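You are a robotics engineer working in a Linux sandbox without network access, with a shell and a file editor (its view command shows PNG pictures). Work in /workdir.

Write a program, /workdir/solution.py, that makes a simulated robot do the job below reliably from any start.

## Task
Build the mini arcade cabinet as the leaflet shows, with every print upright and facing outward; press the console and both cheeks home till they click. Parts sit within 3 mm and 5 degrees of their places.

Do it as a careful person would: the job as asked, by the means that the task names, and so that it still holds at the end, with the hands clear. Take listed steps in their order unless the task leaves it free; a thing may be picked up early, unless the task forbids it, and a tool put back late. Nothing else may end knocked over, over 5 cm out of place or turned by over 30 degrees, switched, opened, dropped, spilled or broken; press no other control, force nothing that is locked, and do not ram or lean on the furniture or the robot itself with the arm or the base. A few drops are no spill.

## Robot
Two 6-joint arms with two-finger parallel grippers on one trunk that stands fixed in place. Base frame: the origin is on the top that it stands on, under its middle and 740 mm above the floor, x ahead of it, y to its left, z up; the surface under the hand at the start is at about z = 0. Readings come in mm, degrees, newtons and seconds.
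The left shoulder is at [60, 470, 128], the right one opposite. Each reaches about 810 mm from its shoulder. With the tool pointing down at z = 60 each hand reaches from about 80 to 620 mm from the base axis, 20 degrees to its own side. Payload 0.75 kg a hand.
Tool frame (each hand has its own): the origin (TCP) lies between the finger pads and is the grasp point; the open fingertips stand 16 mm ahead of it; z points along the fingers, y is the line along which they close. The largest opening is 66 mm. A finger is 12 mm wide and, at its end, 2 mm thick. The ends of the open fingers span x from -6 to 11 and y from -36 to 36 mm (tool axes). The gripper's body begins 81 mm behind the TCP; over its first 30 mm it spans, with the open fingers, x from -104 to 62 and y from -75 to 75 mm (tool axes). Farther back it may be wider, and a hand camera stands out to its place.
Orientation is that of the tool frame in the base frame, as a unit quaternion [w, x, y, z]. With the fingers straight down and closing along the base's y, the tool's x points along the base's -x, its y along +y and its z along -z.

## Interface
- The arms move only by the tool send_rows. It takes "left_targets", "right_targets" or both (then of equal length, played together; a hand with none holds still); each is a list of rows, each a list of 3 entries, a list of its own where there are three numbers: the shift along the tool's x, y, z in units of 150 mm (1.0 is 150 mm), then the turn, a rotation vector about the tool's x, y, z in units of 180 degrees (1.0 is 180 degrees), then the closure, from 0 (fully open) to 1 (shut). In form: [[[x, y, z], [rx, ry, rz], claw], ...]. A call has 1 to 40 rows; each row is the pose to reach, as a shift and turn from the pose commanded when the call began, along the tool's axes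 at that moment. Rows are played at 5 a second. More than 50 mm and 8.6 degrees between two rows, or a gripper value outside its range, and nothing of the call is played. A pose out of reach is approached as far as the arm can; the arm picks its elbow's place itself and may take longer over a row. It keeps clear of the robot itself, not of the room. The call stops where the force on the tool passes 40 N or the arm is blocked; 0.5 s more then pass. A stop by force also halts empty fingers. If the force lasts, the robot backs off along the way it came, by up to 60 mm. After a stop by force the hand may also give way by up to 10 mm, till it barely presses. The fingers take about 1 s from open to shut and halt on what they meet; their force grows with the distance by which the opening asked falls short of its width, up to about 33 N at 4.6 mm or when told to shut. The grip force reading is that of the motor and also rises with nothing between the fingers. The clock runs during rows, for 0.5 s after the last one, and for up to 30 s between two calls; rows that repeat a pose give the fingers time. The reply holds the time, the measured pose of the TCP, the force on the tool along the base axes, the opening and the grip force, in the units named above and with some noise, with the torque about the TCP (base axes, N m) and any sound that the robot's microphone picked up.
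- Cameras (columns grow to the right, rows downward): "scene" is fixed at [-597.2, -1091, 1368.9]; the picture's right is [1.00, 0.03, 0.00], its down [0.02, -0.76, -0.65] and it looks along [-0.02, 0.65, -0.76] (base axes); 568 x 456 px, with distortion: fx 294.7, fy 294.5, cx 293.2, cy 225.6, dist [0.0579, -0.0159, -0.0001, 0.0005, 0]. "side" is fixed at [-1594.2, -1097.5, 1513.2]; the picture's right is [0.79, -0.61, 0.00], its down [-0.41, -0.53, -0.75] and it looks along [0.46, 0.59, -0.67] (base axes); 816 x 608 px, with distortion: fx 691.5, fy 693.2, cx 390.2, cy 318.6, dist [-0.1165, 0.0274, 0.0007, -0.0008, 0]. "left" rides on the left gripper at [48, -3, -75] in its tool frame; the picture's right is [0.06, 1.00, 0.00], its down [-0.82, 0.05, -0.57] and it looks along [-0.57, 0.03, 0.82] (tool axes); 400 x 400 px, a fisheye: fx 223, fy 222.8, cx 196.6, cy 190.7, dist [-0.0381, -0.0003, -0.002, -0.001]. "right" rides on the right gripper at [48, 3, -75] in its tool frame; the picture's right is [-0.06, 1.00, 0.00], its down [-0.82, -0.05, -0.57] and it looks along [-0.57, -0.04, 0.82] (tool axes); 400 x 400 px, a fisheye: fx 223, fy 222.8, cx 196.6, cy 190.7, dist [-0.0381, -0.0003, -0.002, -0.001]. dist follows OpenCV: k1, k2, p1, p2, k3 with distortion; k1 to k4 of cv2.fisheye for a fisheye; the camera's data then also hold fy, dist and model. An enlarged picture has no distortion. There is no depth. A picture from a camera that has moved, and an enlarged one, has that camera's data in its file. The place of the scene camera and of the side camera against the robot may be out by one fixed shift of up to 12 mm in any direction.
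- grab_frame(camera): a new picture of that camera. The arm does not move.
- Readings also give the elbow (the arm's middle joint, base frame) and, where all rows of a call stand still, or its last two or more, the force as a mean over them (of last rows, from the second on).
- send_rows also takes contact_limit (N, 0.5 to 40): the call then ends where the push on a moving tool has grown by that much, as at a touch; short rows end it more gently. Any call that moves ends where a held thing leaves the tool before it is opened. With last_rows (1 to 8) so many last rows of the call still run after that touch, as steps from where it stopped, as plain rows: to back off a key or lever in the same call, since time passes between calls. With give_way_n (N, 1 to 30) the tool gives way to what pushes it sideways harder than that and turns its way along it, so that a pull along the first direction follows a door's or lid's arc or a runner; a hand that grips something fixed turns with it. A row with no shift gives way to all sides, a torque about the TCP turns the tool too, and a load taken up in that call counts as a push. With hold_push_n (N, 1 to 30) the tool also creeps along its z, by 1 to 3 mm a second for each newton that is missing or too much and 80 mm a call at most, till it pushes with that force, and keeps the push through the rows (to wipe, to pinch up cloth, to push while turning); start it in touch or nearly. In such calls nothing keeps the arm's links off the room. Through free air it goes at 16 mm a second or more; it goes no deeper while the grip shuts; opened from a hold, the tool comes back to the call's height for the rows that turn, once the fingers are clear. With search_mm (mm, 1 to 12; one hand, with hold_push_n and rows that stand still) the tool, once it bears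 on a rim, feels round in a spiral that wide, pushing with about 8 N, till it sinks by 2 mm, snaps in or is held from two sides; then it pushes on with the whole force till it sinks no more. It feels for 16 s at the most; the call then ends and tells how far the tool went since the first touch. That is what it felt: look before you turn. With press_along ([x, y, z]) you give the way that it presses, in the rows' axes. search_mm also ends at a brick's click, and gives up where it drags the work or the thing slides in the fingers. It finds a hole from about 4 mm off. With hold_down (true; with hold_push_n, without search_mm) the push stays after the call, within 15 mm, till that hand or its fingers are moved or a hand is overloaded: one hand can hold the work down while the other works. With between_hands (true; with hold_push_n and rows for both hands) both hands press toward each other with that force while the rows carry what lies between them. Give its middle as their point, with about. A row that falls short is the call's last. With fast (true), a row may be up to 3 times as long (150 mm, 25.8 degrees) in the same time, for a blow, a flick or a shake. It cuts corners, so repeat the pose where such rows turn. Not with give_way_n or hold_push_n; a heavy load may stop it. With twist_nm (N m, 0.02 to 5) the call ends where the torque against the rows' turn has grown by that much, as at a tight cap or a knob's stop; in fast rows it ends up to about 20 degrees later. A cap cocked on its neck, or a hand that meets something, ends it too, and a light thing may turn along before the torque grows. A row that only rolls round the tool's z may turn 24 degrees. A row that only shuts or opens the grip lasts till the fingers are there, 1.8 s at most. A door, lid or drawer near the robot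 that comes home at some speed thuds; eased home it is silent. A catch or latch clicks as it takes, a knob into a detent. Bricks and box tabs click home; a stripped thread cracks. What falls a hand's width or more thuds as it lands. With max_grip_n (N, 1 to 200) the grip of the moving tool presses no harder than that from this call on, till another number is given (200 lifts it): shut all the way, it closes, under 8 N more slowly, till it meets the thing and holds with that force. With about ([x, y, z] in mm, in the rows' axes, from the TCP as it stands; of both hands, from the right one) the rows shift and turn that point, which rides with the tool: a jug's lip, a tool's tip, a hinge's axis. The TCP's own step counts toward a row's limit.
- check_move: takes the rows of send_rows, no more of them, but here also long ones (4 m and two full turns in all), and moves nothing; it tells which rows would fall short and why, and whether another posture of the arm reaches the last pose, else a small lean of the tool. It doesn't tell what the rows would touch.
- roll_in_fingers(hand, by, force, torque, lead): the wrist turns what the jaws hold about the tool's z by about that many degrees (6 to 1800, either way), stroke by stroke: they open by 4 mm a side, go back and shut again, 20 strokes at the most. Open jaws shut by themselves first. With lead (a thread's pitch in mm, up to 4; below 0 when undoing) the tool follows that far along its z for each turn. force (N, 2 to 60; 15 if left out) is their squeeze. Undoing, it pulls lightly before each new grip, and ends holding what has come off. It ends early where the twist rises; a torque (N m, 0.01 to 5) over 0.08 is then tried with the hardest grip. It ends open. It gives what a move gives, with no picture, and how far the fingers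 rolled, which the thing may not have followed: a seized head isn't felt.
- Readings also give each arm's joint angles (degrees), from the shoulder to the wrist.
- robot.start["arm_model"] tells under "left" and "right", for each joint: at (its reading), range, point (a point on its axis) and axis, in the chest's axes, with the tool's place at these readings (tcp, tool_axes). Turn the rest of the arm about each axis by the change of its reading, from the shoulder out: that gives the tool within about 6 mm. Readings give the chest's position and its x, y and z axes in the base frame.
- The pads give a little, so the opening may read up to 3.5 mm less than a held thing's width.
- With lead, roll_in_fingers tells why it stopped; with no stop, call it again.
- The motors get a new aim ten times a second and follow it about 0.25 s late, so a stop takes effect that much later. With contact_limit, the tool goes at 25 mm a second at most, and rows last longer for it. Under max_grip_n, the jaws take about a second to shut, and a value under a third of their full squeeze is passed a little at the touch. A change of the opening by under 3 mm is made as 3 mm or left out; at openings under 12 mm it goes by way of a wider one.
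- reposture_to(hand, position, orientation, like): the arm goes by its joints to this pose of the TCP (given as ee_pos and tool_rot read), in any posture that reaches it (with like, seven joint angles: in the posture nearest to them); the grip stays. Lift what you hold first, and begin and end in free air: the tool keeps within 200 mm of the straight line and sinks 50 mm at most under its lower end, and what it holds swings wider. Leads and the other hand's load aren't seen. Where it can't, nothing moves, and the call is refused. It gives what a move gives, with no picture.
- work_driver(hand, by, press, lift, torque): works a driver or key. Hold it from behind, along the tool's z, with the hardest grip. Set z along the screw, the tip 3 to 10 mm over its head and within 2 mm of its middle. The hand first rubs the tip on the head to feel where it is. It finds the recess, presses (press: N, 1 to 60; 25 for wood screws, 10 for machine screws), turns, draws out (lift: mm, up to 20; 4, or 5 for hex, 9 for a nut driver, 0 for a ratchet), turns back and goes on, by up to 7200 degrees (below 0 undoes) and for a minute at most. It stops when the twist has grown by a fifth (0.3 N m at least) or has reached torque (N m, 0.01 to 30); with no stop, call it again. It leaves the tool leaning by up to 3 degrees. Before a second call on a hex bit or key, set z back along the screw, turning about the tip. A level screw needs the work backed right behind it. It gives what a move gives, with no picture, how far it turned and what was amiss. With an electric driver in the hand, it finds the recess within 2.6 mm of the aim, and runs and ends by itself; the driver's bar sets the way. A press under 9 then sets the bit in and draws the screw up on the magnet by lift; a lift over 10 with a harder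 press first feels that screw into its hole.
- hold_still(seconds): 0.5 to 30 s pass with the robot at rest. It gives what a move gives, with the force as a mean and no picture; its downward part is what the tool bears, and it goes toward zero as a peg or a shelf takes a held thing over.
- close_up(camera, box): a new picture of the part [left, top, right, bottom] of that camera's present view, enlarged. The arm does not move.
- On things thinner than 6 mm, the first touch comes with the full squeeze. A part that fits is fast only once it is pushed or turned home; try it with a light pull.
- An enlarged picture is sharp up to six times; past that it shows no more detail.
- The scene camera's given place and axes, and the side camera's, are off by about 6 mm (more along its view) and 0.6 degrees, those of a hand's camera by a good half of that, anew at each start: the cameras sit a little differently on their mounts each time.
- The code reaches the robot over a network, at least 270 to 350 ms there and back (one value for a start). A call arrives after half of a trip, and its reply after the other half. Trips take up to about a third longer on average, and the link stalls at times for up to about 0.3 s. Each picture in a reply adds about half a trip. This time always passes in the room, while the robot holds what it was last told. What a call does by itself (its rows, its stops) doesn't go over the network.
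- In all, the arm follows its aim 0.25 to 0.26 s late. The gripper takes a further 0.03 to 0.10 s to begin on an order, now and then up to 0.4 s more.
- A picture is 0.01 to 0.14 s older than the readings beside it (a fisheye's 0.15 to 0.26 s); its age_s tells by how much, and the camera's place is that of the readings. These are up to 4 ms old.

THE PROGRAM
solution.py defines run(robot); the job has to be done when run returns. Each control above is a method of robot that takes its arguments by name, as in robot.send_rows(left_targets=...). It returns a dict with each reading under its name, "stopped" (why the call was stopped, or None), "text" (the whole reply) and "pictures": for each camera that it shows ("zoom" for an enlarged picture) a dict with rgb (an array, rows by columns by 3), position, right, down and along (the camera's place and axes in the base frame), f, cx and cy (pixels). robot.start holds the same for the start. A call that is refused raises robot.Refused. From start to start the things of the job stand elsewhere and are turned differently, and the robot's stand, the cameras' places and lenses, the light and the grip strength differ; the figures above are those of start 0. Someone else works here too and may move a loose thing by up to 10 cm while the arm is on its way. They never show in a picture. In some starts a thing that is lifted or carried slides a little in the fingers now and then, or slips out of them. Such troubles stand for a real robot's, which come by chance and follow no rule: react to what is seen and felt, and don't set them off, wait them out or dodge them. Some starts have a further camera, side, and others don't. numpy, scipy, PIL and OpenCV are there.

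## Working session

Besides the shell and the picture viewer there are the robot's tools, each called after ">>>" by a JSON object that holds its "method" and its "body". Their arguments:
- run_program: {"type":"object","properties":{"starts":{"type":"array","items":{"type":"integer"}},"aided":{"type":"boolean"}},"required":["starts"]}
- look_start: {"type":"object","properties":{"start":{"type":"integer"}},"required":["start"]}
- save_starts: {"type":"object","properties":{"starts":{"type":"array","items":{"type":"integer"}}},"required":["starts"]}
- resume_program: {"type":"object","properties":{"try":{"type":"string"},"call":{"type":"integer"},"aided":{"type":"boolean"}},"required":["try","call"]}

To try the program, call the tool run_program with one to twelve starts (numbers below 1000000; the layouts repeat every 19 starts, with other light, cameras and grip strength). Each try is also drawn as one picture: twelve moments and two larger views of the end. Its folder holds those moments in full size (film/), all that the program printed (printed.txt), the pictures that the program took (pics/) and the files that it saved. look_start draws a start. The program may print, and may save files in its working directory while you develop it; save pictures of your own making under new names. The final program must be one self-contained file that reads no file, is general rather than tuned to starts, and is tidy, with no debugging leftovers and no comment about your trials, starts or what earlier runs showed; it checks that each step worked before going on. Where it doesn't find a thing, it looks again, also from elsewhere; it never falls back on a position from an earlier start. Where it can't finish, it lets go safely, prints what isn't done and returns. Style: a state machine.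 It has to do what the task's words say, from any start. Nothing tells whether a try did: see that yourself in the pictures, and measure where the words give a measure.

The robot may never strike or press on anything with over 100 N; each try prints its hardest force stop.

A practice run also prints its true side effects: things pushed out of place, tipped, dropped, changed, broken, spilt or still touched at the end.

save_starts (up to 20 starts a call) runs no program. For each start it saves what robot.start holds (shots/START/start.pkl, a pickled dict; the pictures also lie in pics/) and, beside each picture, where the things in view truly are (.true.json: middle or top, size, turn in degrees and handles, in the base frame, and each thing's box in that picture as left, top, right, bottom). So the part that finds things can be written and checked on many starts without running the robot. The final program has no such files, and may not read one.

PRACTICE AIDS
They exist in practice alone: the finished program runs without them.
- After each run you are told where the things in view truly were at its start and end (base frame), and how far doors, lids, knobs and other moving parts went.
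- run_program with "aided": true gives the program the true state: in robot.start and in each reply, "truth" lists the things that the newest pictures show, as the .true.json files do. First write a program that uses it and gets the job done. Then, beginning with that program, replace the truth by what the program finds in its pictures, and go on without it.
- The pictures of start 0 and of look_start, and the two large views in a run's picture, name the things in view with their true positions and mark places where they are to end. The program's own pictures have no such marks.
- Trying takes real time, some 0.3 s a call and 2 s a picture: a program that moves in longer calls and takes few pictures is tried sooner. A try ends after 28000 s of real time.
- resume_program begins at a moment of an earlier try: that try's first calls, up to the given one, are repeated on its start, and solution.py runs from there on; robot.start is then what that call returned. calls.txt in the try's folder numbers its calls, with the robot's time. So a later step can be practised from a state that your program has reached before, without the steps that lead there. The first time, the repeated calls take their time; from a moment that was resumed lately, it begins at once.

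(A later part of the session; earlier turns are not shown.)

```bash
cd /workdir && ls . src dev runs && cat src/a_geometry.py src/b_shapes.py
```

```text
.:
dev
mont.py
pics
runs
shots
solution.py
src
start0
v

dev:
ba.py
base0.py
e1.py
e2.py
e3.py
setp.py
show.py
vis.py

runs:
002_start0
003_start5
004_start5
005_start15
005_start17
005_start5

src:
a_geometry.py
b_shapes.py
c_vision.py
import cv2
import numpy as np
from scipy.spatial import ConvexHull
from scipy.spatial.transform import Rotation

# --------------------------------------------------------------------------
# Geometry. Lengths are in mm, angles in degrees, poses are 4 x 4 matrices.
# --------------------------------------------------------------------------

RAD = np.pi / 180
UP = np.array([0.0, 0.0, 1.0])


def unit(v):
    v = np.asarray(v, float)
    return v / (np.linalg.norm(v, axis=-1, keepdims=True) + 1e-12)


def turn(vector):
    """The rotation matrix of a rotation vector."""
    return cv2.Rodrigues(np.asarray(vector, float) * RAD)[0]


def turn_vector(matrix):
    return Rotation.from_matrix(matrix).as_rotvec(degrees=True)


def pose(rotation=None, place=(0, 0, 0)):
    out = np.eye(4)
    if rotation is not None:
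        out[:3, :3] = rotation
    out[:3, 3] = place
    return out


def shift(x=0.0, y=0.0, z=0.0):
    return pose(None, (x, y, z))


def flat_pose(x, y, z, yaw):
    return pose(turn([0, 0, yaw]), (x, y, z))


def inverse(frame):
    return pose(frame[:3, :3].T, -frame[:3, :3].T @ frame[:3, 3])


def carry(frame, points):
    return np.asarray(points, float) @ frame[:3, :3].T + frame[:3, 3]


def twist_pose(twist):
    """The pose of a twist: a shift followed by a rotation vector."""
    return pose(turn(twist[3:6]), twist[:3])


def pose_twist(frame):
    return np.r_[frame[:3, 3], turn_vector(frame[:3, :3])]


def adjoint(frame):
    """Turns a small twist of a frame into the same motion as a twist of its parent."""
    rotation, place = frame[:3, :3], frame[:3, 3]
    out = np.zeros((6, 6))
    out[:3, :3] = out[3:, 3:] = rotation
    out[:3, 3:] = np.cross(place, rotation.T).T * RAD
    return out


def yaw_of(frame):
    return np.arctan2(frame[1, 0], frame[0, 0]) / RAD


def tilt_of(frame):
    return np.arccos(np.clip(frame[2, 2], -1, 1)) / RAD


def wrap(angle):
    return (angle + 180) % 360 - 180


def apart(a, b):
    """The distance and the angle between two poses."""
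    twist = pose_twist(inverse(a) @ b)
    return np.linalg.norm(twist[:3]), np.linalg.norm(twist[3:])


def between(a, b, share):
    spin = turn_vector(b[:3, :3] @ a[:3, :3].T)
    return pose(turn(spin * share) @ a[:3, :3], a[:3, 3] + share * (b[:3, 3] - a[:3, 3]))


# --------------------------------------------------------------------------
# Shapes of the parts: unions of coloured convex solids. A part's frame lies
# under its middle; x points to the cabinet's right, y to its back, z up.
# --------------------------------------------------------------------------

BLACK, GREY, WHITE = (68, 68, 70), (135, 133, 137), (330, 330, 320)
YELLOW, BLUE, RED = (270, 215, 35), (70, 145, 230), (215, 45, 45)
TABLE, STEEL = (172, 176, 182), (55, 55, 55)
INK = 0.04


class Shape:
    """Knows its outline points and where rays meet it."""

    def __init__(self, solids, spacing=2.0):
        self.solids = []
        points, ways = [], []
        for corners, colour, *plain in solids:
            corners = np.asarray(corners, float)
            hull = ConvexHull(corners)
            _, first = np.unique(hull.equations.round(5) + 0.0, axis=0, return_index=True)
            self.solids.append((hull.equations[first], np.array(colour, float)))
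            for a, b in [] if plain else self._creases(hull):
                count = max(1, int(np.linalg.norm(b - a) / spacing))
                points += [a + (b - a) * (k + 0.5) / count for k in range(count)]
                ways += [unit(b - a)] * count
        corners = np.vstack([solid[0] for solid in solids])
        self.corners = corners[ConvexHull(corners).vertices]
        self.low, self.high = corners.min(0), corners.max(0)
        self.middle = (self.low + self.high) / 2
        self.bounds = np.c_[np.r_[np.eye(3), -np.eye(3)], np.r_[-self.high, self.low]]
        self.points, self.ways = self._outline(np.reshape(points, (-1, 3)), np.reshape(ways, (-1, 3)))

    @staticmethod
    def _creases(hull):
        for face, neighbours in enumerate(hull.neighbors):
            for k, other in enumerate(neighbours):
                if face < other and hull.equations[face, :3] @ hull.equations[other, :3] < 0.98:
                    a, b = hull.points[np.delete(hull.simplices[face], k)]
                    if np.linalg.norm(b - a) > 1:
                        yield a, b

    def _outline(self, points, ways):
        """Drops doubles, buried points and those on a seam within one plain face."""
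        _, first = np.unique(((points + 0.013) * 4).round(), axis=0, return_index=True)
        points, ways = points[np.sort(first)], ways[np.sort(first)]
        u = unit(np.cross(ways, [0.53, 0.31, 0.79]))
        v = np.cross(ways, u)
        angles = np.arange(16) * np.pi / 8
        ring = points[:, None] + 0.015 * (u[:, None] * np.cos(angles)[:, None] + v[:, None] * np.sin(angles)[:, None])
        paint = np.zeros(ring.shape[:2])
        for planes, colour in self.solids:
            paint[(ring @ planes[:, :3].T + planes[:, 3] < 0).all(2)] = colour.sum()
        filled = (paint > 0).sum(1)
        seam = (filled == 8) & (paint.sum(1) == 8 * paint.max(1, initial=0))
        keep = (filled < 16) & ~seam
        return points[keep], ways[keep]

    @staticmethod
    def _enter(planes, origin, rays):
        slope = planes[:, :3] @ rays.T
        slope[slope == 0] = 1e-12
        reach = -(planes[:, :3] @ origin + planes[:, 3])[:, None] / slope
        entries = np.where(slope < 0, reach, -np.inf)
        near, far = entries.max(0), np.where(slope > 0, reach, np.inf).min(0)
        return (near < far) & (far > 0), near, entries

    def cast(self, frame, rays, depth, colours, up):
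        """Enters into depth and colours where this shape is the nearest thing on a camera's rays."""
        origin, rays, up = inverse(frame)[:3, 3], rays @ frame[:3, :3], up @ frame[:3, :3]
        chosen = np.flatnonzero(self._enter(self.bounds, origin, rays)[0])
        rays = rays[chosen]
        for planes, colour in self.solids if len(chosen) else []:
            hit, near, entries = self._enter(planes, origin, rays)
            hit &= (near < depth[chosen]) & (near > 0)
            depth[chosen[hit]] = near[hit]
            facing = (planes[:, :3] @ up)[entries[:, hit].argmax(0)]
            colours[chosen[hit]] = colour * np.interp(facing, [-1, 0, 1], [0.35, 0.5, 1])[:, None]


def box(x0, x1, y0, y1, z0, z1):
    return [(x, y, z) for x in (x0, x1) for y in (y0, y1) for z in (z0, z1)]


def circle(radius, count, a=0.0, b=0.0):
    angles = np.arange(count) * 2 * np.pi / count
    return list(zip(a + radius * np.sin(angles), b + radius * np.cos(angles)))


def well(x, y, half_x, half_y, wall, z0, z1, colour, lead=0.0):
    """Four walls round an opening whose mouth is widened by a lead-in."""
    section = [(0, z0), (0, z1 - 2 * lead), (lead, z1), (wall, z1), (wall, z0)]
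    signs = [(-1, -1), (1, -1), (1, 1), (-1, 1), (-1, -1)]
    return [([(x + a * (half_x + out), y + b * (half_y + out), z) for a, b in signs[k:k + 2] for out, z in section],
             colour) for k in range(4)]


def plinth_shape(bx=65.55, by=61.6, zb=9.62, dx=38.5, dy0=-55.8, dy1=55.8, zd=19.7, wy=24.0, wa=26.54, wb=8.54, ww=2.27,
                 wz=26.95, wl=0.9, sx=45.0, sa=3.42, sb=36.43, sw=2.93, sz=20.05, sl=1.18, px=24.0, py=-20, pr=3.8, pt=2.85, pz=26.4):
    solids = [(box(-bx, bx, -by, by, 0, zb), BLACK), (box(-dx, dx, dy0, dy1, zb, zd), BLACK)]
    solids += well(0, wy, wa, wb, ww, zd, wz, BLACK, wl)
    for side in (-1, 1):
        solids += well(side * sx, 0, sa, sb, sw, zb, sz, BLACK, sl)
        solids.append(([(x, y, z) for r, z in ((pr, zd), (pr, pz), (pt, 30)) for x, y in circle(r, 12, side * px, py)],
                       BLACK))
    solids.append((box(-18, 18, 3.5, 10, zd, zd + INK), (150, 130, 55), "plain"))
    return Shape(solids)


def battery_shape(x=26.0, y=8.05, z=34.0):
    return Shape([(box(-x, x, -y, y, 0, z), BLUE)], 1.2)


def console_shape(w=41.0, d=22.0, zf=41, zb=52, hx=-21.0, hy=0, hr=8.9, b0=10.0, db=10.5, r0=-6.0, r1=6.0, br=3.4,
                  l0=21.3, l1=30.6):
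    def top(y):
        return zf + (zb - zf) * (y + d) / (2 * d)

    side = [(-d, 0), (d, 0), (d, zb), (-d, zf)]
    solids = [([(x, y, z) for x in xs for y, z in side], colour) for xs, colour in (((-w, 0), YELLOW), ((0, w), BLACK))]
    solids.append(([(x, y, top(y) + h) for x, y in circle(hr, 6, hx, hy) for h in (-1, INK)], BLACK))
    solids.append((box(-32, -8, -d - INK, 1 - d, l0, l1), (300, 300, 300)))
    for a in (b0, b0 + db, b0 + 2 * db):
        for b in (r0, r1):
            dome = [(x, y, top(y) + h) for r, h in ((br, 0), (2, 2)) for x, y in circle(r, 8, a, b)]
            solids.append((dome, RED, "plain"))
    ball = [(x, y, 58.4 + h) for r, h in ((2, -13), (4.8, -2), (4.8, 2), (2, 4.6)) for x, y in circle(r, 8, -21, -3)]
    solids.append((ball, RED, "plain"))
    return Shape(solids, 1.5)


def cheek_shape(side, t=3.0, y0=-50.0, y1=46.0, yt=-6, z1=136.0, y2=2, z2=126, y3=-8, z3=68, z4=56, z0=10.3,
                tab=36.0, hy=20.2, hz=71.7, hr=24.8, g0=9, g1=40.0, gz=61.0, gw=2.35, go=5.35, rh=4.0):
    """The left (-1) cheek is yellow, the right (1) one black. The frame lies under the middle of the tab."""
    colour, badge = (BLACK, YELLOW) if side > 0 else (YELLOW, BLACK)

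    def slab(outline, x0=-t, x1=t):
        return [(side * x, y, z) for x in (x0, x1) for y, z in outline]

    solids = [(slab(outline), colour) for outline in (
        [(-tab, 0), (tab, 0), (tab, z0), (-tab, z0)],
        [(y0, z0), (y1, z0), (y1, z3), (y3, z3), (y0, z4)],
        [(y3, z3), (y1, z3), (y1, z2), (y2, z2)],
        [(y2, z2), (y1, z2), (y1, 150), (yt, 150), (yt, z1)])]
    for groove, foot in ((g0, gz), (g1, z0)):
        for way in (-1, 1):
            rail = [(gw, foot), (go, foot), (go, 146), (gw, 146)]
            mouth = [(gw, 146), (go, 146), (5.4, 150), (3.9, 150)]
            solids += [(slab([(groove + way * y, z) for y, z in piece], -t - rh, -t), colour) for piece in (rail, mouth)]
    solids.append((slab(circle(hr, 6, hy, hz), t - 1, t + INK), badge))
    return Shape(solids)


def service_shape(w=41.5, t=2.0, h=138.0, lx=22.4, l0=37.2, l1=58.4, vx=24.35, v0=79.8, dv=5.94, vw=1.15):
    solids = [(box(-w, w, -t, t, 0, h), WHITE), (box(-lx, lx, 1, t + INK, l0, l1), (330, 270, 35))]
    solids += [(box(-vx, vx, 1, t + INK, v0 + dv * k - vw, v0 + dv * k + vw), BLACK) for k in range(7)]
    return Shape(solids)


def screen_shape(w=41.5, t=2.0, h=88.0, lx=35.0, l0=12.0, l1=72.0):
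    return Shape([(box(-w, w, -t, t, 0, h), (150, 150, 153)), (box(-lx, lx, -t - INK, -1, l0, l1), (45, 45, 45))], 1.5)


def roof_shape(x=51.1, y=29.25, h=22.85, sx=51.3, sy=29.3, sz=9.0, lx=48.2, l0=1.6, l1=20.4):
    solids = [(box(-x, x, -y, y, sz, h), BLACK), (box(-lx, lx, -sy - INK, 1 - sy, l0, l1), WHITE)]
    return Shape(solids + well(0, 0, sx - 2, sy - 2, 2, 0, sz, BLACK), 1.5)


def board(x=85.0, y=110.0, rim=2.5):
    return [(box(-x, x, -y, y, 0, 5), GREY)] + well(0, 0, x - rim, y - rim, rim, 5, 11, GREY)


def tray_shape(x=85.0, y=110.1, rim=2.4, hy=4.1, a=27.0, b=9.1, w=2.1, z=11.2):
    return Shape(board(x, y, rim) + well(0, hy, a, b, w, 5, z, GREY), 4)


def rack_shape(x=85.0, y=110.1, rim=2.5, cx=42.0, cy=45.0, a=3.6, b=37.2, w=2.35, z=15, pa=42.1, pb=2.9):
    solids = board(x, y, rim)
    for side in (-1, 1):
        solids += well(side * cx, cy, a, b, w, 5, z, GREY) + well(0, -50 + side * 22, pa, pb, w, 5, 19, GREY)
    return Shape(solids, 4)


def finger_shape(side, tx=4.8, th=1.4, lean=7.0, xk=-31.4, xg=16.6, tg=19.0, tk=19.0):
    """A finger of the shut gripper, in the tool's frame."""
    def rim(x, z, thick):
        inner = lean * (16 - z) / 70
        return [(x, side * inner, z), (x, side * (inner + thick), z)]

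    tip = rim(-tx, 16, th) + rim(tx, 16, th)
    waist = rim(-tx + (xk + tx) * 50.7 / 66.5, -34.7, tk) + rim(xg, -34.7, tg)
    root = rim(xk, -50.5, 20) + rim(-28, -60, 19) + rim(24, -42, 20) + rim(27, -50, 20) + rim(22, -59, 19)
    return Shape([(tip + waist, STEEL), (waist + root, STEEL, "plain"),
                  (box(-24, 18, side * 7, side * 26, -81, -58), STEEL, "plain")], 1.0)
```

```bash
cd /workdir && cat src/c_vision.py && cat dev/base0.py
```

```text
# --------------------------------------------------------------------------
# Fitting shapes to the edges in a picture.
# --------------------------------------------------------------------------


class Picture:
    """A picture with its lens. Points are given in the camera's frame."""

    def __init__(self, data):
        self.rgb = np.asarray(data["rgb"], np.float32)
        self.smooth = cv2.GaussianBlur(self.rgb, (0, 0), 0.6)
        self.size = np.array(self.rgb.shape[1::-1])
        self.focal = np.array([data["f"], data.get("fy", data["f"])])
        self.centre = np.array([data["cx"], data["cy"]])
        self.fisheye = np.asarray(data["dist"]) if data.get("model") == "fisheye" else None
        u, _, vt = np.linalg.svd(np.array([data["right"], data["down"], data["along"]], float).T)
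        self.stated = pose(u @ vt, data["position"])

    def project(self, points):
        if self.fisheye is None:
            return self.centre + self.focal * points[..., :2] / np.maximum(points[..., 2:], 1e-3)
        radius = np.linalg.norm(points[..., :2], axis=-1, keepdims=True) + 1e-9
        angle = np.minimum(np.arctan2(radius, points[..., 2:]), 1.5)
        bent = angle * (1 + sum(k * angle ** (2 * n + 2) for n, k in enumerate(self.fisheye)))
        return self.centre + self.focal * bent * points[..., :2] / radius

    def shows(self, points, margin=3):
        pixels = self.project(points)
        inside = ((pixels > margin) & (pixels < self.size - 1 - margin)).all(-1)
        return inside & (unit(points)[..., 2] > (0.1 if self.fisheye is None else 0.53))

    def sample(self, pixels):
        pixels = np.asarray(pixels, np.float32)
        return cv2.remap(self.smooth, pixels[..., 0], pixels[..., 1], cv2.INTER_LINEAR, borderMode=cv2.BORDER_REPLICATE)


def trace(scene, rays, up):
    """Depth and colour along rays into a scene of (shape, pose) pairs; NaN colours where nothing is met."""
    depth, colours = np.full(len(rays), np.inf), np.full((len(rays), 3), np.nan)
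    for shape, frame in scene:
        shape.cast(frame, rays, depth, colours, up)
    return depth, colours


def tone(colours):
    return np.log(colours + 14)


class Edges:
    """The visible outline points of one shape and the picture's edges across each of them."""

    STEP = 0.5

    def __init__(self, picture, scene, index, up, most=700):
        shape, frame = scene[index]
        self.picture = picture
        chosen = np.flatnonzero(picture.shows(carry(frame, shape.points)))
        points = carry(frame, shape.points[chosen])
        seen = trace(scene, unit(points), up)[0] > np.linalg.norm(points, axis=1) - 0.4
        chosen = chosen[seen]
        chosen = chosen[np.linspace(0, len(chosen) - 1, min(len(chosen), 2 * most)).astype(int)]
        points, ways = carry(frame, shape.points[chosen]), shape.ways[chosen] @ frame[:3, :3].T
        pixels = picture.project(points)
        along = unit(picture.project(points + 0.05 * ways) - pixels)
        sideways = np.cross(unit(points), ways)
        clear = np.linalg.norm(sideways, axis=1) > 0.12
        sideways = unit(sideways)
        across = (picture.project(points + 0.05 * sideways) - pixels) / 0.05
        across -= along * (across * along).sum(1, keepdims=True)
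        scale = np.linalg.norm(across, axis=1) + 1e-9

        offsets = np.array([-2.4, -0.5, 0.5, 2.4])[:, None, None]
        rays = unit(points + offsets * sideways / scale[:, None]).reshape(-1, 3)
        depth, colours = trace(scene, rays, up)
        depth, tones = np.minimum(depth, 1e4).reshape(4, -1), tone(colours).reshape(4, -1, 3)
        guess = np.where(np.isnan(tones), tone(np.array(TABLE, float)), tones)
        shadow = 0.1 * np.clip((depth[1] - depth[2]) / 5, -1, 1) * (abs(depth[1] - depth[2]) > 3)
        step = guess[2] - guess[1] + shadow[:, None]
        open_side = np.isnan(tones[1:3, :, 0])
        contrast = np.maximum(np.linalg.norm(step, axis=1), 0.4 * (open_side[0] != open_side[1]))
        clutter = np.linalg.norm(guess[0] - guess[1], axis=1) + np.linalg.norm(guess[3] - guess[2], axis=1)
        keep = np.flatnonzero(clear & (contrast > 0.12) & (clutter < 0.9 * contrast))
        keep = keep[np.linspace(0, len(keep) - 1, min(len(keep), most)).astype(int)]

        self.count = len(keep)
        self.chosen = chosen[keep]
        self.pixels, self.along, self.across, self.scale = pixels[keep], along[keep], unit(across[keep]), scale[keep]
        self.step, self.sides = step[keep], tones[1:3, keep]
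        self.weight = np.clip(contrast[keep] / 0.6, 0.25, 1) * np.where(clutter[keep] > 0.2, 0.4, 1)
        normal = sideways[keep] @ frame[:3, :3]
        self.rows = self.scale[:, None] * np.c_[normal, np.cross(shape.points[self.chosen], normal) * RAD]

    def search(self, reach):
        """Lists, for each offset across a point, the nearest matching edge and its strength."""
        half = int(reach / self.STEP) + 1
        offsets = np.arange(-half - 4, half + 5) * self.STEP
        line = self.pixels[:, None] + offsets[:, None] * self.across[:, None]
        profile = sum(self.picture.sample(line + k * self.along[:, None]) for k in (-1.3, 0, 1.3)) / 3
        before, after = tone(profile[:, :-8]), tone(profile[:, 8:])
        wanted = np.broadcast_to(self.step[:, None], before.shape)
        wanted = np.where(np.isnan(self.sides[0])[:, None], self.sides[1][:, None] - before, wanted)
        wanted = np.where(np.isnan(self.sides[1])[:, None], after - self.sides[0][:, None], wanted)
        size = np.linalg.norm(wanted, axis=2) + 1e-6
        found = after - before
        agreement = (found * wanted).sum(2) / size
        likeness = np.clip(agreement / (np.linalg.norm(found, axis=2) + 1e-6), 0, 1)
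        strength = np.clip(agreement / np.clip(0.55 * size, 0.14, 0.8), 0, 1) * np.minimum(1, 1.3 * likeness)
        slope = ((profile[:, 6:-2] - profile[:, 2:-6]) * wanted).sum(2) / size
        left, mid, right = slope[:, :-2], slope[:, 1:-1], slope[:, 2:]
        strength = strength[:, 1:-1]
        highest = cv2.dilate(slope.astype(np.float32), np.ones((1, 9), np.uint8))[:, 1:-1]
        peak = (mid > left) & (mid >= right) & (strength > 0.3) & (mid > 0.7 * highest) & (mid > 2)
        self.offsets = offsets[5:-5]
        place = self.offsets + self.STEP * 0.5 * (left - right) / np.minimum(left - 2 * mid + right, -1e-6)
        columns = np.arange(peak.shape[1])
        last = np.maximum.accumulate(np.where(peak, columns, -9999), 1)
        following = np.minimum.accumulate(np.where(peak, columns, 9999)[:, ::-1], 1)[:, ::-1]
        nearest = np.clip(np.where(columns - last < following - columns, last, following), 0, len(columns) - 1)
        self.place = np.take_along_axis(np.where(peak, place, 1e3), nearest, 1)
        self.strength = np.take_along_axis(np.where(peak, strength, 0), nearest, 1) * self.weight[:, None]

    def match(self, twists, width):
        """For each twist of the shape: where each point's edge is, and how much it counts."""
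        moved = twists @ self.rows.T
        columns = np.clip(((moved - self.offsets[0]) / self.STEP).round().astype(int), 0, len(self.offsets) - 1)
        points = np.arange(self.count)
        place = self.place[points, columns]
        return place, self.strength[points, columns] / (1 + ((place - moved) / width) ** 2) ** 2

    def align(self, mean, spread, reach, rng):
        """The likeliest twist under a Gaussian prior, what the edges tell of it, and the share that match."""
        self.search(reach)
        prior = np.linalg.inv(spread)
        noise = 14 * (0.3 ** 2 + (0.13 * self.scale) ** 2)
        tight = 1.0 + 0.25 * np.median(self.scale)
        twists = np.array([np.zeros(6), mean])

        def merit(width):
            away = twists - mean
            return self.match(twists, width)[1].sum(1) / self.weight.sum() - 0.004 * (away @ prior * away).sum(1)

        widths = [2 * tight, 1.5 * tight, tight, tight]
        if reach > 5:
            draws = rng.standard_normal((900, 6)) * rng.uniform(0.3, 1.4, (900, 1))
            twists = np.r_[twists, mean + draws @ np.linalg.cholesky(spread).T]
            twists = twists[np.r_[0, np.argsort(-merit(max(reach / 5, 2 * tight)))[:30]]]
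            widths = [max(reach / k, 2 * tight) for k in (3, 4, 6, 9)] + widths
        pairs = (self.rows[:, :, None] * self.rows[:, None]).reshape(-1, 36)
        for width in widths:
            place, weight = self.match(twists, width)
            weight = weight / noise * min(1, 2 * tight / width) ** 2
            told = (weight @ pairs).reshape(-1, 6, 6)
            pull = (weight * place) @ self.rows
            twists = np.linalg.solve(told + prior, (pull + prior @ mean)[..., None])[..., 0]
        best = merit(1.5 * tight).argmax()
        share = self.match(twists[best][None], 1.5 * tight)[1].sum() / self.weight.sum()
        return twists[best], told[best], pull[best], share


def fit_scene(picture, scene, spread, up, least=0.3):
    """Moves the first shapes of a scene onto the picture's edges.

    spread is the joint covariance of their twists. Returns their poses, the information that the
    picture holds on their twists, and for each the share of its outline that was found (None if
    too little of it is in view).
    """
    rng = np.random.default_rng(0)
    count = len(spread) // 6
    starts, scene = [frame for _, frame in scene[:count]], list(scene)
    unsettled = np.full(count, np.inf)
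    for _ in range(5):
        mean = np.concatenate([pose_twist(inverse(scene[k][1]) @ starts[k]) for k in range(count)])
        left, information, shares = spread.copy(), np.zeros_like(spread), [None] * count
        for k in range(count):
            own = slice(6 * k, 6 * k + 6)
            edges = Edges(picture, scene, k, up)
            if edges.count < 12:
                unsettled[k] = 0
                continue
            doubt = np.sqrt(np.percentile((edges.rows @ left[own, own] * edges.rows).sum(1), 90))
            offset = np.percentile(abs(edges.rows @ mean[own]), 90)
            reach = np.clip(min(3 * doubt + offset + 2, 3 + unsettled[k]), 4, 45)
            twist, told, pull, shares[k] = edges.align(mean[own], left[own, own], reach, rng)
            unsettled[k] = np.percentile(abs(edges.rows @ twist), 90)
            if shares[k] < least and unsettled[k] < 6:
                continue
            information[own, own] = told * (shares[k] >= least)
            gain = left[:, own] @ np.linalg.inv(np.eye(6) + told @ left[own, own])
            change = gain @ (pull - told @ mean[own])
            if shares[k] >= least:
                mean, left = mean + change, left - gain @ told @ left[own]
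                left = (left + left.T) / 2
            for j in range(count):
                part = slice(6 * j, 6 * j + 6)
                if j == k or np.isinf(unsettled[j]):
                    move = twist if j == k else mean[part].copy()
                    scene[j] = (scene[j][0], scene[j][1] @ twist_pose(move))
                    mean[part] -= move
        if unsettled.max() < 1.0:
            break
    frames = [scene[k][1] @ twist_pose(mean[6 * k:6 * k + 6]) for k in range(count)]
    return frames, information, shares


import numpy as np, cv2, pickle, time, os
from scipy.spatial.transform import Rotation as Rot
def pose(R=None,p=(0,0,0)):
    T=np.eye(4)
    if R is not None: T[:3,:3]=R
    T[:3,3]=p
    return T
def inv(T):
    return pose(T[:3,:3].T,-T[:3,:3].T@T[:3,3])
def rotv(v): return Rot.from_rotvec(np.asarray(v,float),degrees=True).as_matrix()
def vrot(R): return Rot.from_matrix(R).as_rotvec(degrees=True)
def unit(v):
    v=np.asarray(v,float); return v/np.linalg.norm(v)
def read_pose(r,h):
    q=r[h+'_tool_rot']
    return pose(Rot.from_quat([q[1],q[2],q[3],q[0]]).as_matrix(),r[h+'_ee_pos'])
def cam_pose(p):
    R=np.array([p['right'],p['down'],p['along']],float).T
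    u,_,vt=np.linalg.svd(R)
    return pose(u@vt,p['position'])
def ik(T,h):
    s=1 if h=='right' else -1
    S=np.array([60,-470*s,128.])
    W=T[:3,3]-199.8*T[:3,2]-S
    az=np.arctan2(W[1],W[0]); r=np.hypot(W[0],W[1]); d=np.linalg.norm(W)
    a,b=305.9,300.
    c=(d*d-a*a-b*b)/(2*a*b)
    if c>1: return None,d
    e=np.arccos(c)
    up=np.arctan2(r,W[2])-np.arctan2(b*np.sin(e),a+b*np.cos(e))
    F=rotv([0,0,np.degrees(az)])@rotv([0,np.degrees(up+e),0])
    M=F.T@T[:3,:3]
    q5,q6,q7=Rot.from_matrix(M).as_euler('ZYZ',degrees=True)
    return np.array([s*np.degrees(az),np.degrees(up)-11.23,0,np.degrees(e)+11.23,s*q5,q6,s*q7]),d
class Arm:
    def __init__(s,robot,h):
        s.robot=robot; s.h=h; s.last=robot.start
        s.cmd=read_pose(robot.start,h); s.T=s.cmd.copy(); s.claw=0
        s.cam=inv(s.T)@cam_pose(robot.start['pictures'][h]) if h in robot.start['pictures'] else None
    def send(s,poses,claws=None,**kw):
        rows=[]
        for i,P in enumerate(poses):
            D=inv(s.cmd)@P
            rows.append([(D[:3,3]/150).tolist(),(vrot(D[:3,:3])/180).tolist(),float(s.claw if claws is None else claws[i])])
        r=s.robot.send_rows(**{s.h+'_targets':rows},**kw)
        s.cmd=poses[-1].copy(); s.last=r; s.T=read_pose(r,s.h)
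        if claws is not None: s.claw=claws[-1]
        if r['stopped']: print('STOP',r['text'])
        return r
    def path(s,A,B,step=35,turn=8):
        w=vrot(B[:3,:3]@A[:3,:3].T); d=B[:3,3]-A[:3,3]
        n=max(1,int(np.ceil(max(np.linalg.norm(d)/step,np.linalg.norm(w)/turn))))
        return [pose(rotv(w*k/n)@A[:3,:3],A[:3,3]+d*k/n) for k in range(1,n+1)]
    def go(s,*Ts,step=35,turn=8,hold=1,**kw):
        ps=[];A=s.cmd
        for B in Ts: ps+=s.path(A,B,step,turn); A=B
        ps+=[A]*hold
        for i in range(0,len(ps),40): r=s.send(ps[i:i+40],**kw)
        return r
    def err(s):
        return np.round(np.r_[s.T[:3,3]-s.cmd[:3,3],vrot(s.T[:3,:3]@s.cmd[:3,:3].T)],2)
    def look_pose(s,eye,target,up,off=15):
        # the ray `off` degrees above the picture's middle hits the target
        z=unit(np.subtract(target,eye)); y=unit(np.asarray(up,float)-z*(z@up)); x=np.cross(y,z)
        R=np.array([x,y,z]).T@rotv([-off,0,0])
        return pose(R,eye)@inv(s.cam)
def fish_px(K,P):
    P=np.atleast_2d(P); r=np.hypot(P[:,0],P[:,1])+1e-9; th=np.arctan2(r,P[:,2]); k=K['dist']
    d=th*(1+k[0]*th**2+k[1]*th**4+k[2]*th**6+k[3]*th**8)
    return np.c_[K['cx']+K['f']*d*P[:,0]/r,K['cy']+K['fy']*d*P[:,1]/r]
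def zoom_at(arm,target,radius):
    C=arm.T@arm.cam; K=arm.robot.start['pictures'][arm.h]
    P=(inv(C)@np.r_[target,1])[:3]; u=fish_px(K,P)[0]; rr=K['f']*np.arctan(radius/np.linalg.norm(P))
    box=np.clip([u[0]-rr,u[1]-rr,u[0]+rr,u[1]+rr],0,400)
    return arm.robot.close_up(camera=arm.h,box=[float(b) for b in box])['pictures']['zoom']
def fk(q,h):
    s=1 if h=='right' else -1
    A=rotv([0,0,s*q[0]])@rotv([0,q[1]+11.23,0]); p=np.array([60,-470*s,128.])+305.9*A[:,2]
    A=A@rotv([0,q[3]-11.23,0]); p=p+300*A[:,2]
    A=A@rotv([0,0,s*q[4]])@rotv([0,q[5],0])@rotv([0,0,s*q[6]])
    return pose(A,p+199.8*A[:,2])
def go_joint(a,T,lift=0,hold=3):
    q0,_=ik(a.cmd,a.h); q1,_=ik(T,a.h)
    ts=np.linspace(0,1,201); ps=[]; last=a.cmd; prev=None
    for t in ts[1:]:
        P=fk(q0+(q1-q0)*t,a.h)
        if np.linalg.norm(P[:3,3]-last[:3,3])>35 or np.linalg.norm(vrot(P[:3,:3]@last[:3,:3].T))>8.3:
            ps.append(prev); last=prev
        prev=P
    ps+=[T]*(1+hold)
    for i in range(0,len(ps),40): r=a.send(ps[i:i+40])
    return r
def ok(T,h):
    q,d=ik(T,h)
    if q is None or d>598 or q[5]>123 or q[5]<12 or abs(q[6])>170 or abs(q[4])>170 or q[1]>68: return False
    return -305.9*np.sin(np.radians(q[1]+11.23))*np.sin(np.radians(q[0]))<50 or h=='right'
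```

```bash
cd /workdir && cat dev/vis.py && cat dev/e3.py && cat dev/show.py && cat mont.py
```

```text
import sys,pickle,time
sys.path.insert(0,'/workdir')
from mont import montage
for f in ('a_geometry','b_shapes','c_vision'): exec(compile(open(f'/workdir/src/{f}.py').read(),f,'exec'))
np.set_printoptions(suppress=True,precision=2,linewidth=170)
def draw(pic,scene,n,up,sc=1.5,label=''):
    im=(255*(pic.rgb[...,::-1]/255)**0.6).astype(np.uint8); im=cv2.resize(im,None,fx=sc,fy=sc,interpolation=cv2.INTER_CUBIC if sc>1 else cv2.INTER_AREA)
    for k in range(n):
        e=Edges(pic,scene,k,up)
        if e.count<1: continue
        e.search(4); pl,w=e.match(np.zeros((1,6)),2)
        for p,a in zip(e.pixels,w[0]/e.weight):
            q=((p+.5)*sc-.5).round().astype(int); im[q[1]:q[1]+1+(sc>1.2),q[0]:q[0]+1+(sc>1.2)]=(0,255,0) if a>.3 else (0,0,255)
    im=im[::-1,::-1].copy(); cv2.putText(im,label,(3,14),0,0.45,(255,0,255),1)
    return im
def cam_spread(frames,st=5,sr=2.5,own=(.5,.3)):
    H=np.vstack([adjoint(inverse(F)) for F in frames])
    return H@np.diag([st**2]*3+[sr**2]*3)@H.T+np.diag(([own[0]**2]*3+[own[1]**2]*3)*len(frames))
import inspect
from scipy.spatial import cKDTree
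def refine(maker,args,views,fixed=(),rounds=3,sig=1.0,soft={}):
    """views: list of [pic, scene(with the shape first), up]"""
    P={k:v.default for k,v in inspect.signature(maker).parameters.items() if v.default is not inspect._empty}
    P0=dict(P); names=[k for k in P if k not in fixed]
    for it in range(rounds):
        sh=maker(*args,**P); D=[]
        for n in names:
            s2=maker(*args,**{**P,n:P[n]+0.002}); _,j=cKDTree(np.c_[s2.points,abs(s2.ways)*5]).query(np.c_[sh.points,abs(sh.ways)*5])
            d=s2.points[j]-sh.points; d-=sh.ways*(d*sh.ways).sum(1,keepdims=True); d/=0.002; d[np.linalg.norm(d,axis=1)>8]=0; D.append(d)
        D=np.array(D); pw=np.array([1/soft.get(n,sig)**2 for n in names]); A=np.diag(pw); b=pw*np.array([P0[n]-P[n] for n in names]); rs=[]; shs=[]
        for v in views:
            pic,scene,up=v; scene[0]=(sh,scene[0][1])
            fr,info,s=fit_scene(pic,scene,np.diag([1.,1,1,.5,.5,.5])**2,up); scene[0]=(sh,fr[0])
            if not s[0] or s[0]<.45: continue
            e=Edges(pic,scene,0,up,1500); e.search(4); pl,w=e.match(np.zeros((1,6)),1.5); pl,w=np.where(w[0]>0,pl[0],0),w[0]/(0.3**2+(0.13*e.scale)**2)/10
            Jp=np.einsum('nk,pnk->np',e.rows[:,:3],D[:,e.chosen]); Jx=e.rows
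            Hx=np.linalg.inv(Jx.T*w@Jx+np.eye(6)*.01); B=Jp.T*w@Jx
            A+=Jp.T*w@Jp-B@Hx@B.T; b+=Jp.T*w@pl-B@Hx@(Jx.T*w@pl); rs.append(np.sqrt((w*pl**2).sum()/w.sum())); shs.append(s[0])
        d=np.linalg.solve(A,b)
        for n,x in zip(names,d): P[n]+=float(x)*1.2
        print(it,len(rs),'rms',np.mean(rs).round(3),'share',np.mean(shs).round(3))
    sd=np.sqrt(np.diag(np.linalg.inv(A)))
    print(', '.join(f'{n}={P[n]:.2f}({s:.2f})' for n,s in zip(names,sd)))
    return P
def shapes(): return dict(plinth=plinth_shape(),battery=battery_shape(),console=console_shape(),yellow=cheek_shape(-1),black=cheek_shape(1),service=service_shape(),screen=screen_shape(),roof=roof_shape(),tray=tray_shape(),rack=rack_shape())
FULL={'cabinet plinth':'plinth','battery pack':'battery','control console':'console','yellow side cheek':'yellow','black side cheek':'black','service panel':'service','screen panel':'screen','marquee roof':'roof','cabinet parts tray':'tray','panel rack':'rack'}
def true_world(truth,S):
    return {FULL[t['name']]:flat_pose(*t['centre'][:2],t['foot_top_z'][0],t['yaw'])@shift(*-S[FULL[t['name']]].middle[:2]) for t in truth if t['name'] in FULL}
def start_truth(s):
    import json,glob
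    return [t for f in glob.glob(f'/workdir/shots/{s}/pics/*.true.json') for t in json.load(open(f))['things']]
def run(robot):
    np.set_printoptions(suppress=True,precision=2,linewidth=150)
    L=Arm(robot,'left'); R=Arm(robot,'right'); log=[]; moves=[]
    D=np.diag([-1.,1,-1]); rng=np.random.default_rng(int(robot.start['left_ee_pos'][0]))
    tr={t['name']:t for t in robot.start['truth']}
    def shot(a,name,p):
        r=a.last
        log.append(dict(name=name,hand=a.h,pic=p,T=a.T,cmd=a.cmd.copy(),q=r[a.h+'_joint angles'],r={k:v for k,v in r.items() if k!='pictures'}))
    pts=np.array([[0,36,16],[0,-36,16],[0,80,-80],[0,-80,-80],[-110,30,-95],[-110,-30,-95],[65,0,-70],[0,0,-200],[-110,0,-150]],float)
    def free(T):
        P=pts@T[:3,:3].T+T[:3,3]; rk=tr['panel rack']['centre']
        return P[:,2].min()>95 and np.hypot(P[:,0],P[:,1]).min()>80 and (P[:,0]-0.5*P[:,2]).max()<340 and not((P[:,1]>rk[1]-130)&(P[:,2]<185)).any()
    def path_ok(a,T):
        q0,_=ik(a.cmd,a.h); q1,_=ik(T,a.h)
        return all(free(P:=fk(q0+(q1-q0)*t,a.h)) and ok(P,a.h) for t in np.linspace(0.05,1,20))
    go_joint(L,pose(D,(380,400,280)))
    for a,other in((R,'cabinet parts tray'),(L,'panel rack')):
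        for i in range(26):
            name='cabinet plinth' if i<17 else other
            t=np.array(tr[name]['centre']); t[2]={'panel rack':80}.get(name,20)
            for k in range(3000):
                d=unit(rng.normal(size=3)*[1,1,.3]+[0,0,1.6]); eye=t+d*rng.uniform(150,340)
                T=a.look_pose(eye,t,rng.normal(size=3),rng.uniform(18,32))
                if ok(T,a.h) and T[2,2]<-.6 and abs(ik(T,a.h)[0][6]-ik(a.cmd,a.h)[0][6])<110 and free(T) and path_ok(a,T): break
            else: continue
            go_joint(a,T,hold=2); shot(a,name,zoom_at(a,t,80 if i<17 else 105))
            if i in (3,10): shot(a,'own',robot.close_up(camera=a.h,box=[85,90,315,260])['pictures']['zoom'])
            if i in (5,12):
                for d in ([6,0,0],[-6,0,0],[0,6,0],[0,-6,0]):
                    B=T.copy(); B[:3,3]+=d; a.send([B]*2); shot(a,name,zoom_at(a,t,80))
        if a is R: go_joint(R,pose(D,(330,-380,250)))
    pickle.dump(log,open('calib.pkl','wb'))
import sys,pickle,cv2,numpy as np
sys.path.insert(0,'/workdir')
from mont import montage
log=pickle.load(open(sys.argv[1],'rb')); cols=int(sys.argv[2]); sc=float(sys.argv[3])
idx=[int(a) for a in sys.argv[4:]] or range(len(log))
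ims=[]
for k in idx:
    i=log[k]['pic']['rgb'][::-1,::-1,::-1]; i=(255*(i/255.)**0.6).astype(np.uint8)
    i=cv2.resize(i,None,fx=sc,fy=sc,interpolation=cv2.INTER_CUBIC if sc>1 else cv2.INTER_AREA)
    cv2.putText(i,f"{k} {log[k]['name']}",(3,14),0,0.5,(0,255,0),1); ims.append(i)
cv2.imwrite('/workdir/v/a.png',montage(ims,cols))
import sys,cv2,numpy as np
def montage(ims,cols,size=None):
    h=max(i.shape[0] for i in ims); w=max(i.shape[1] for i in ims)
    rows=(len(ims)+cols-1)//cols
    out=np.zeros((rows*h,cols*w,3),np.uint8)
    for k,i in enumerate(ims):
        out[(k//cols)*h:(k//cols)*h+i.shape[0],(k%cols)*w:(k%cols)*w+i.shape[1]]=i
    return out
if __name__=='__main__':
    out,cols,scale,rot=sys.argv[1],int(sys.argv[2]),float(sys.argv[3]),int(sys.argv[4])
    ims=[]
    for f in sys.argv[5:]:
        i=cv2.imread(f)
        if rot&1: i=i[::-1,::-1]
        if rot&2: i=(255*(i/255.)**0.55).astype(np.uint8)
        i=cv2.resize(i,None,fx=scale,fy=scale,interpolation=cv2.INTER_CUBIC if scale>1 else cv2.INTER_AREA)
        cv2.putText(i,f.split('/')[-1][:-4],(3,14),0,0.5,(0,255,0),1)
        ims.append(i)
    cv2.imwrite(out,montage(ims,cols))
```

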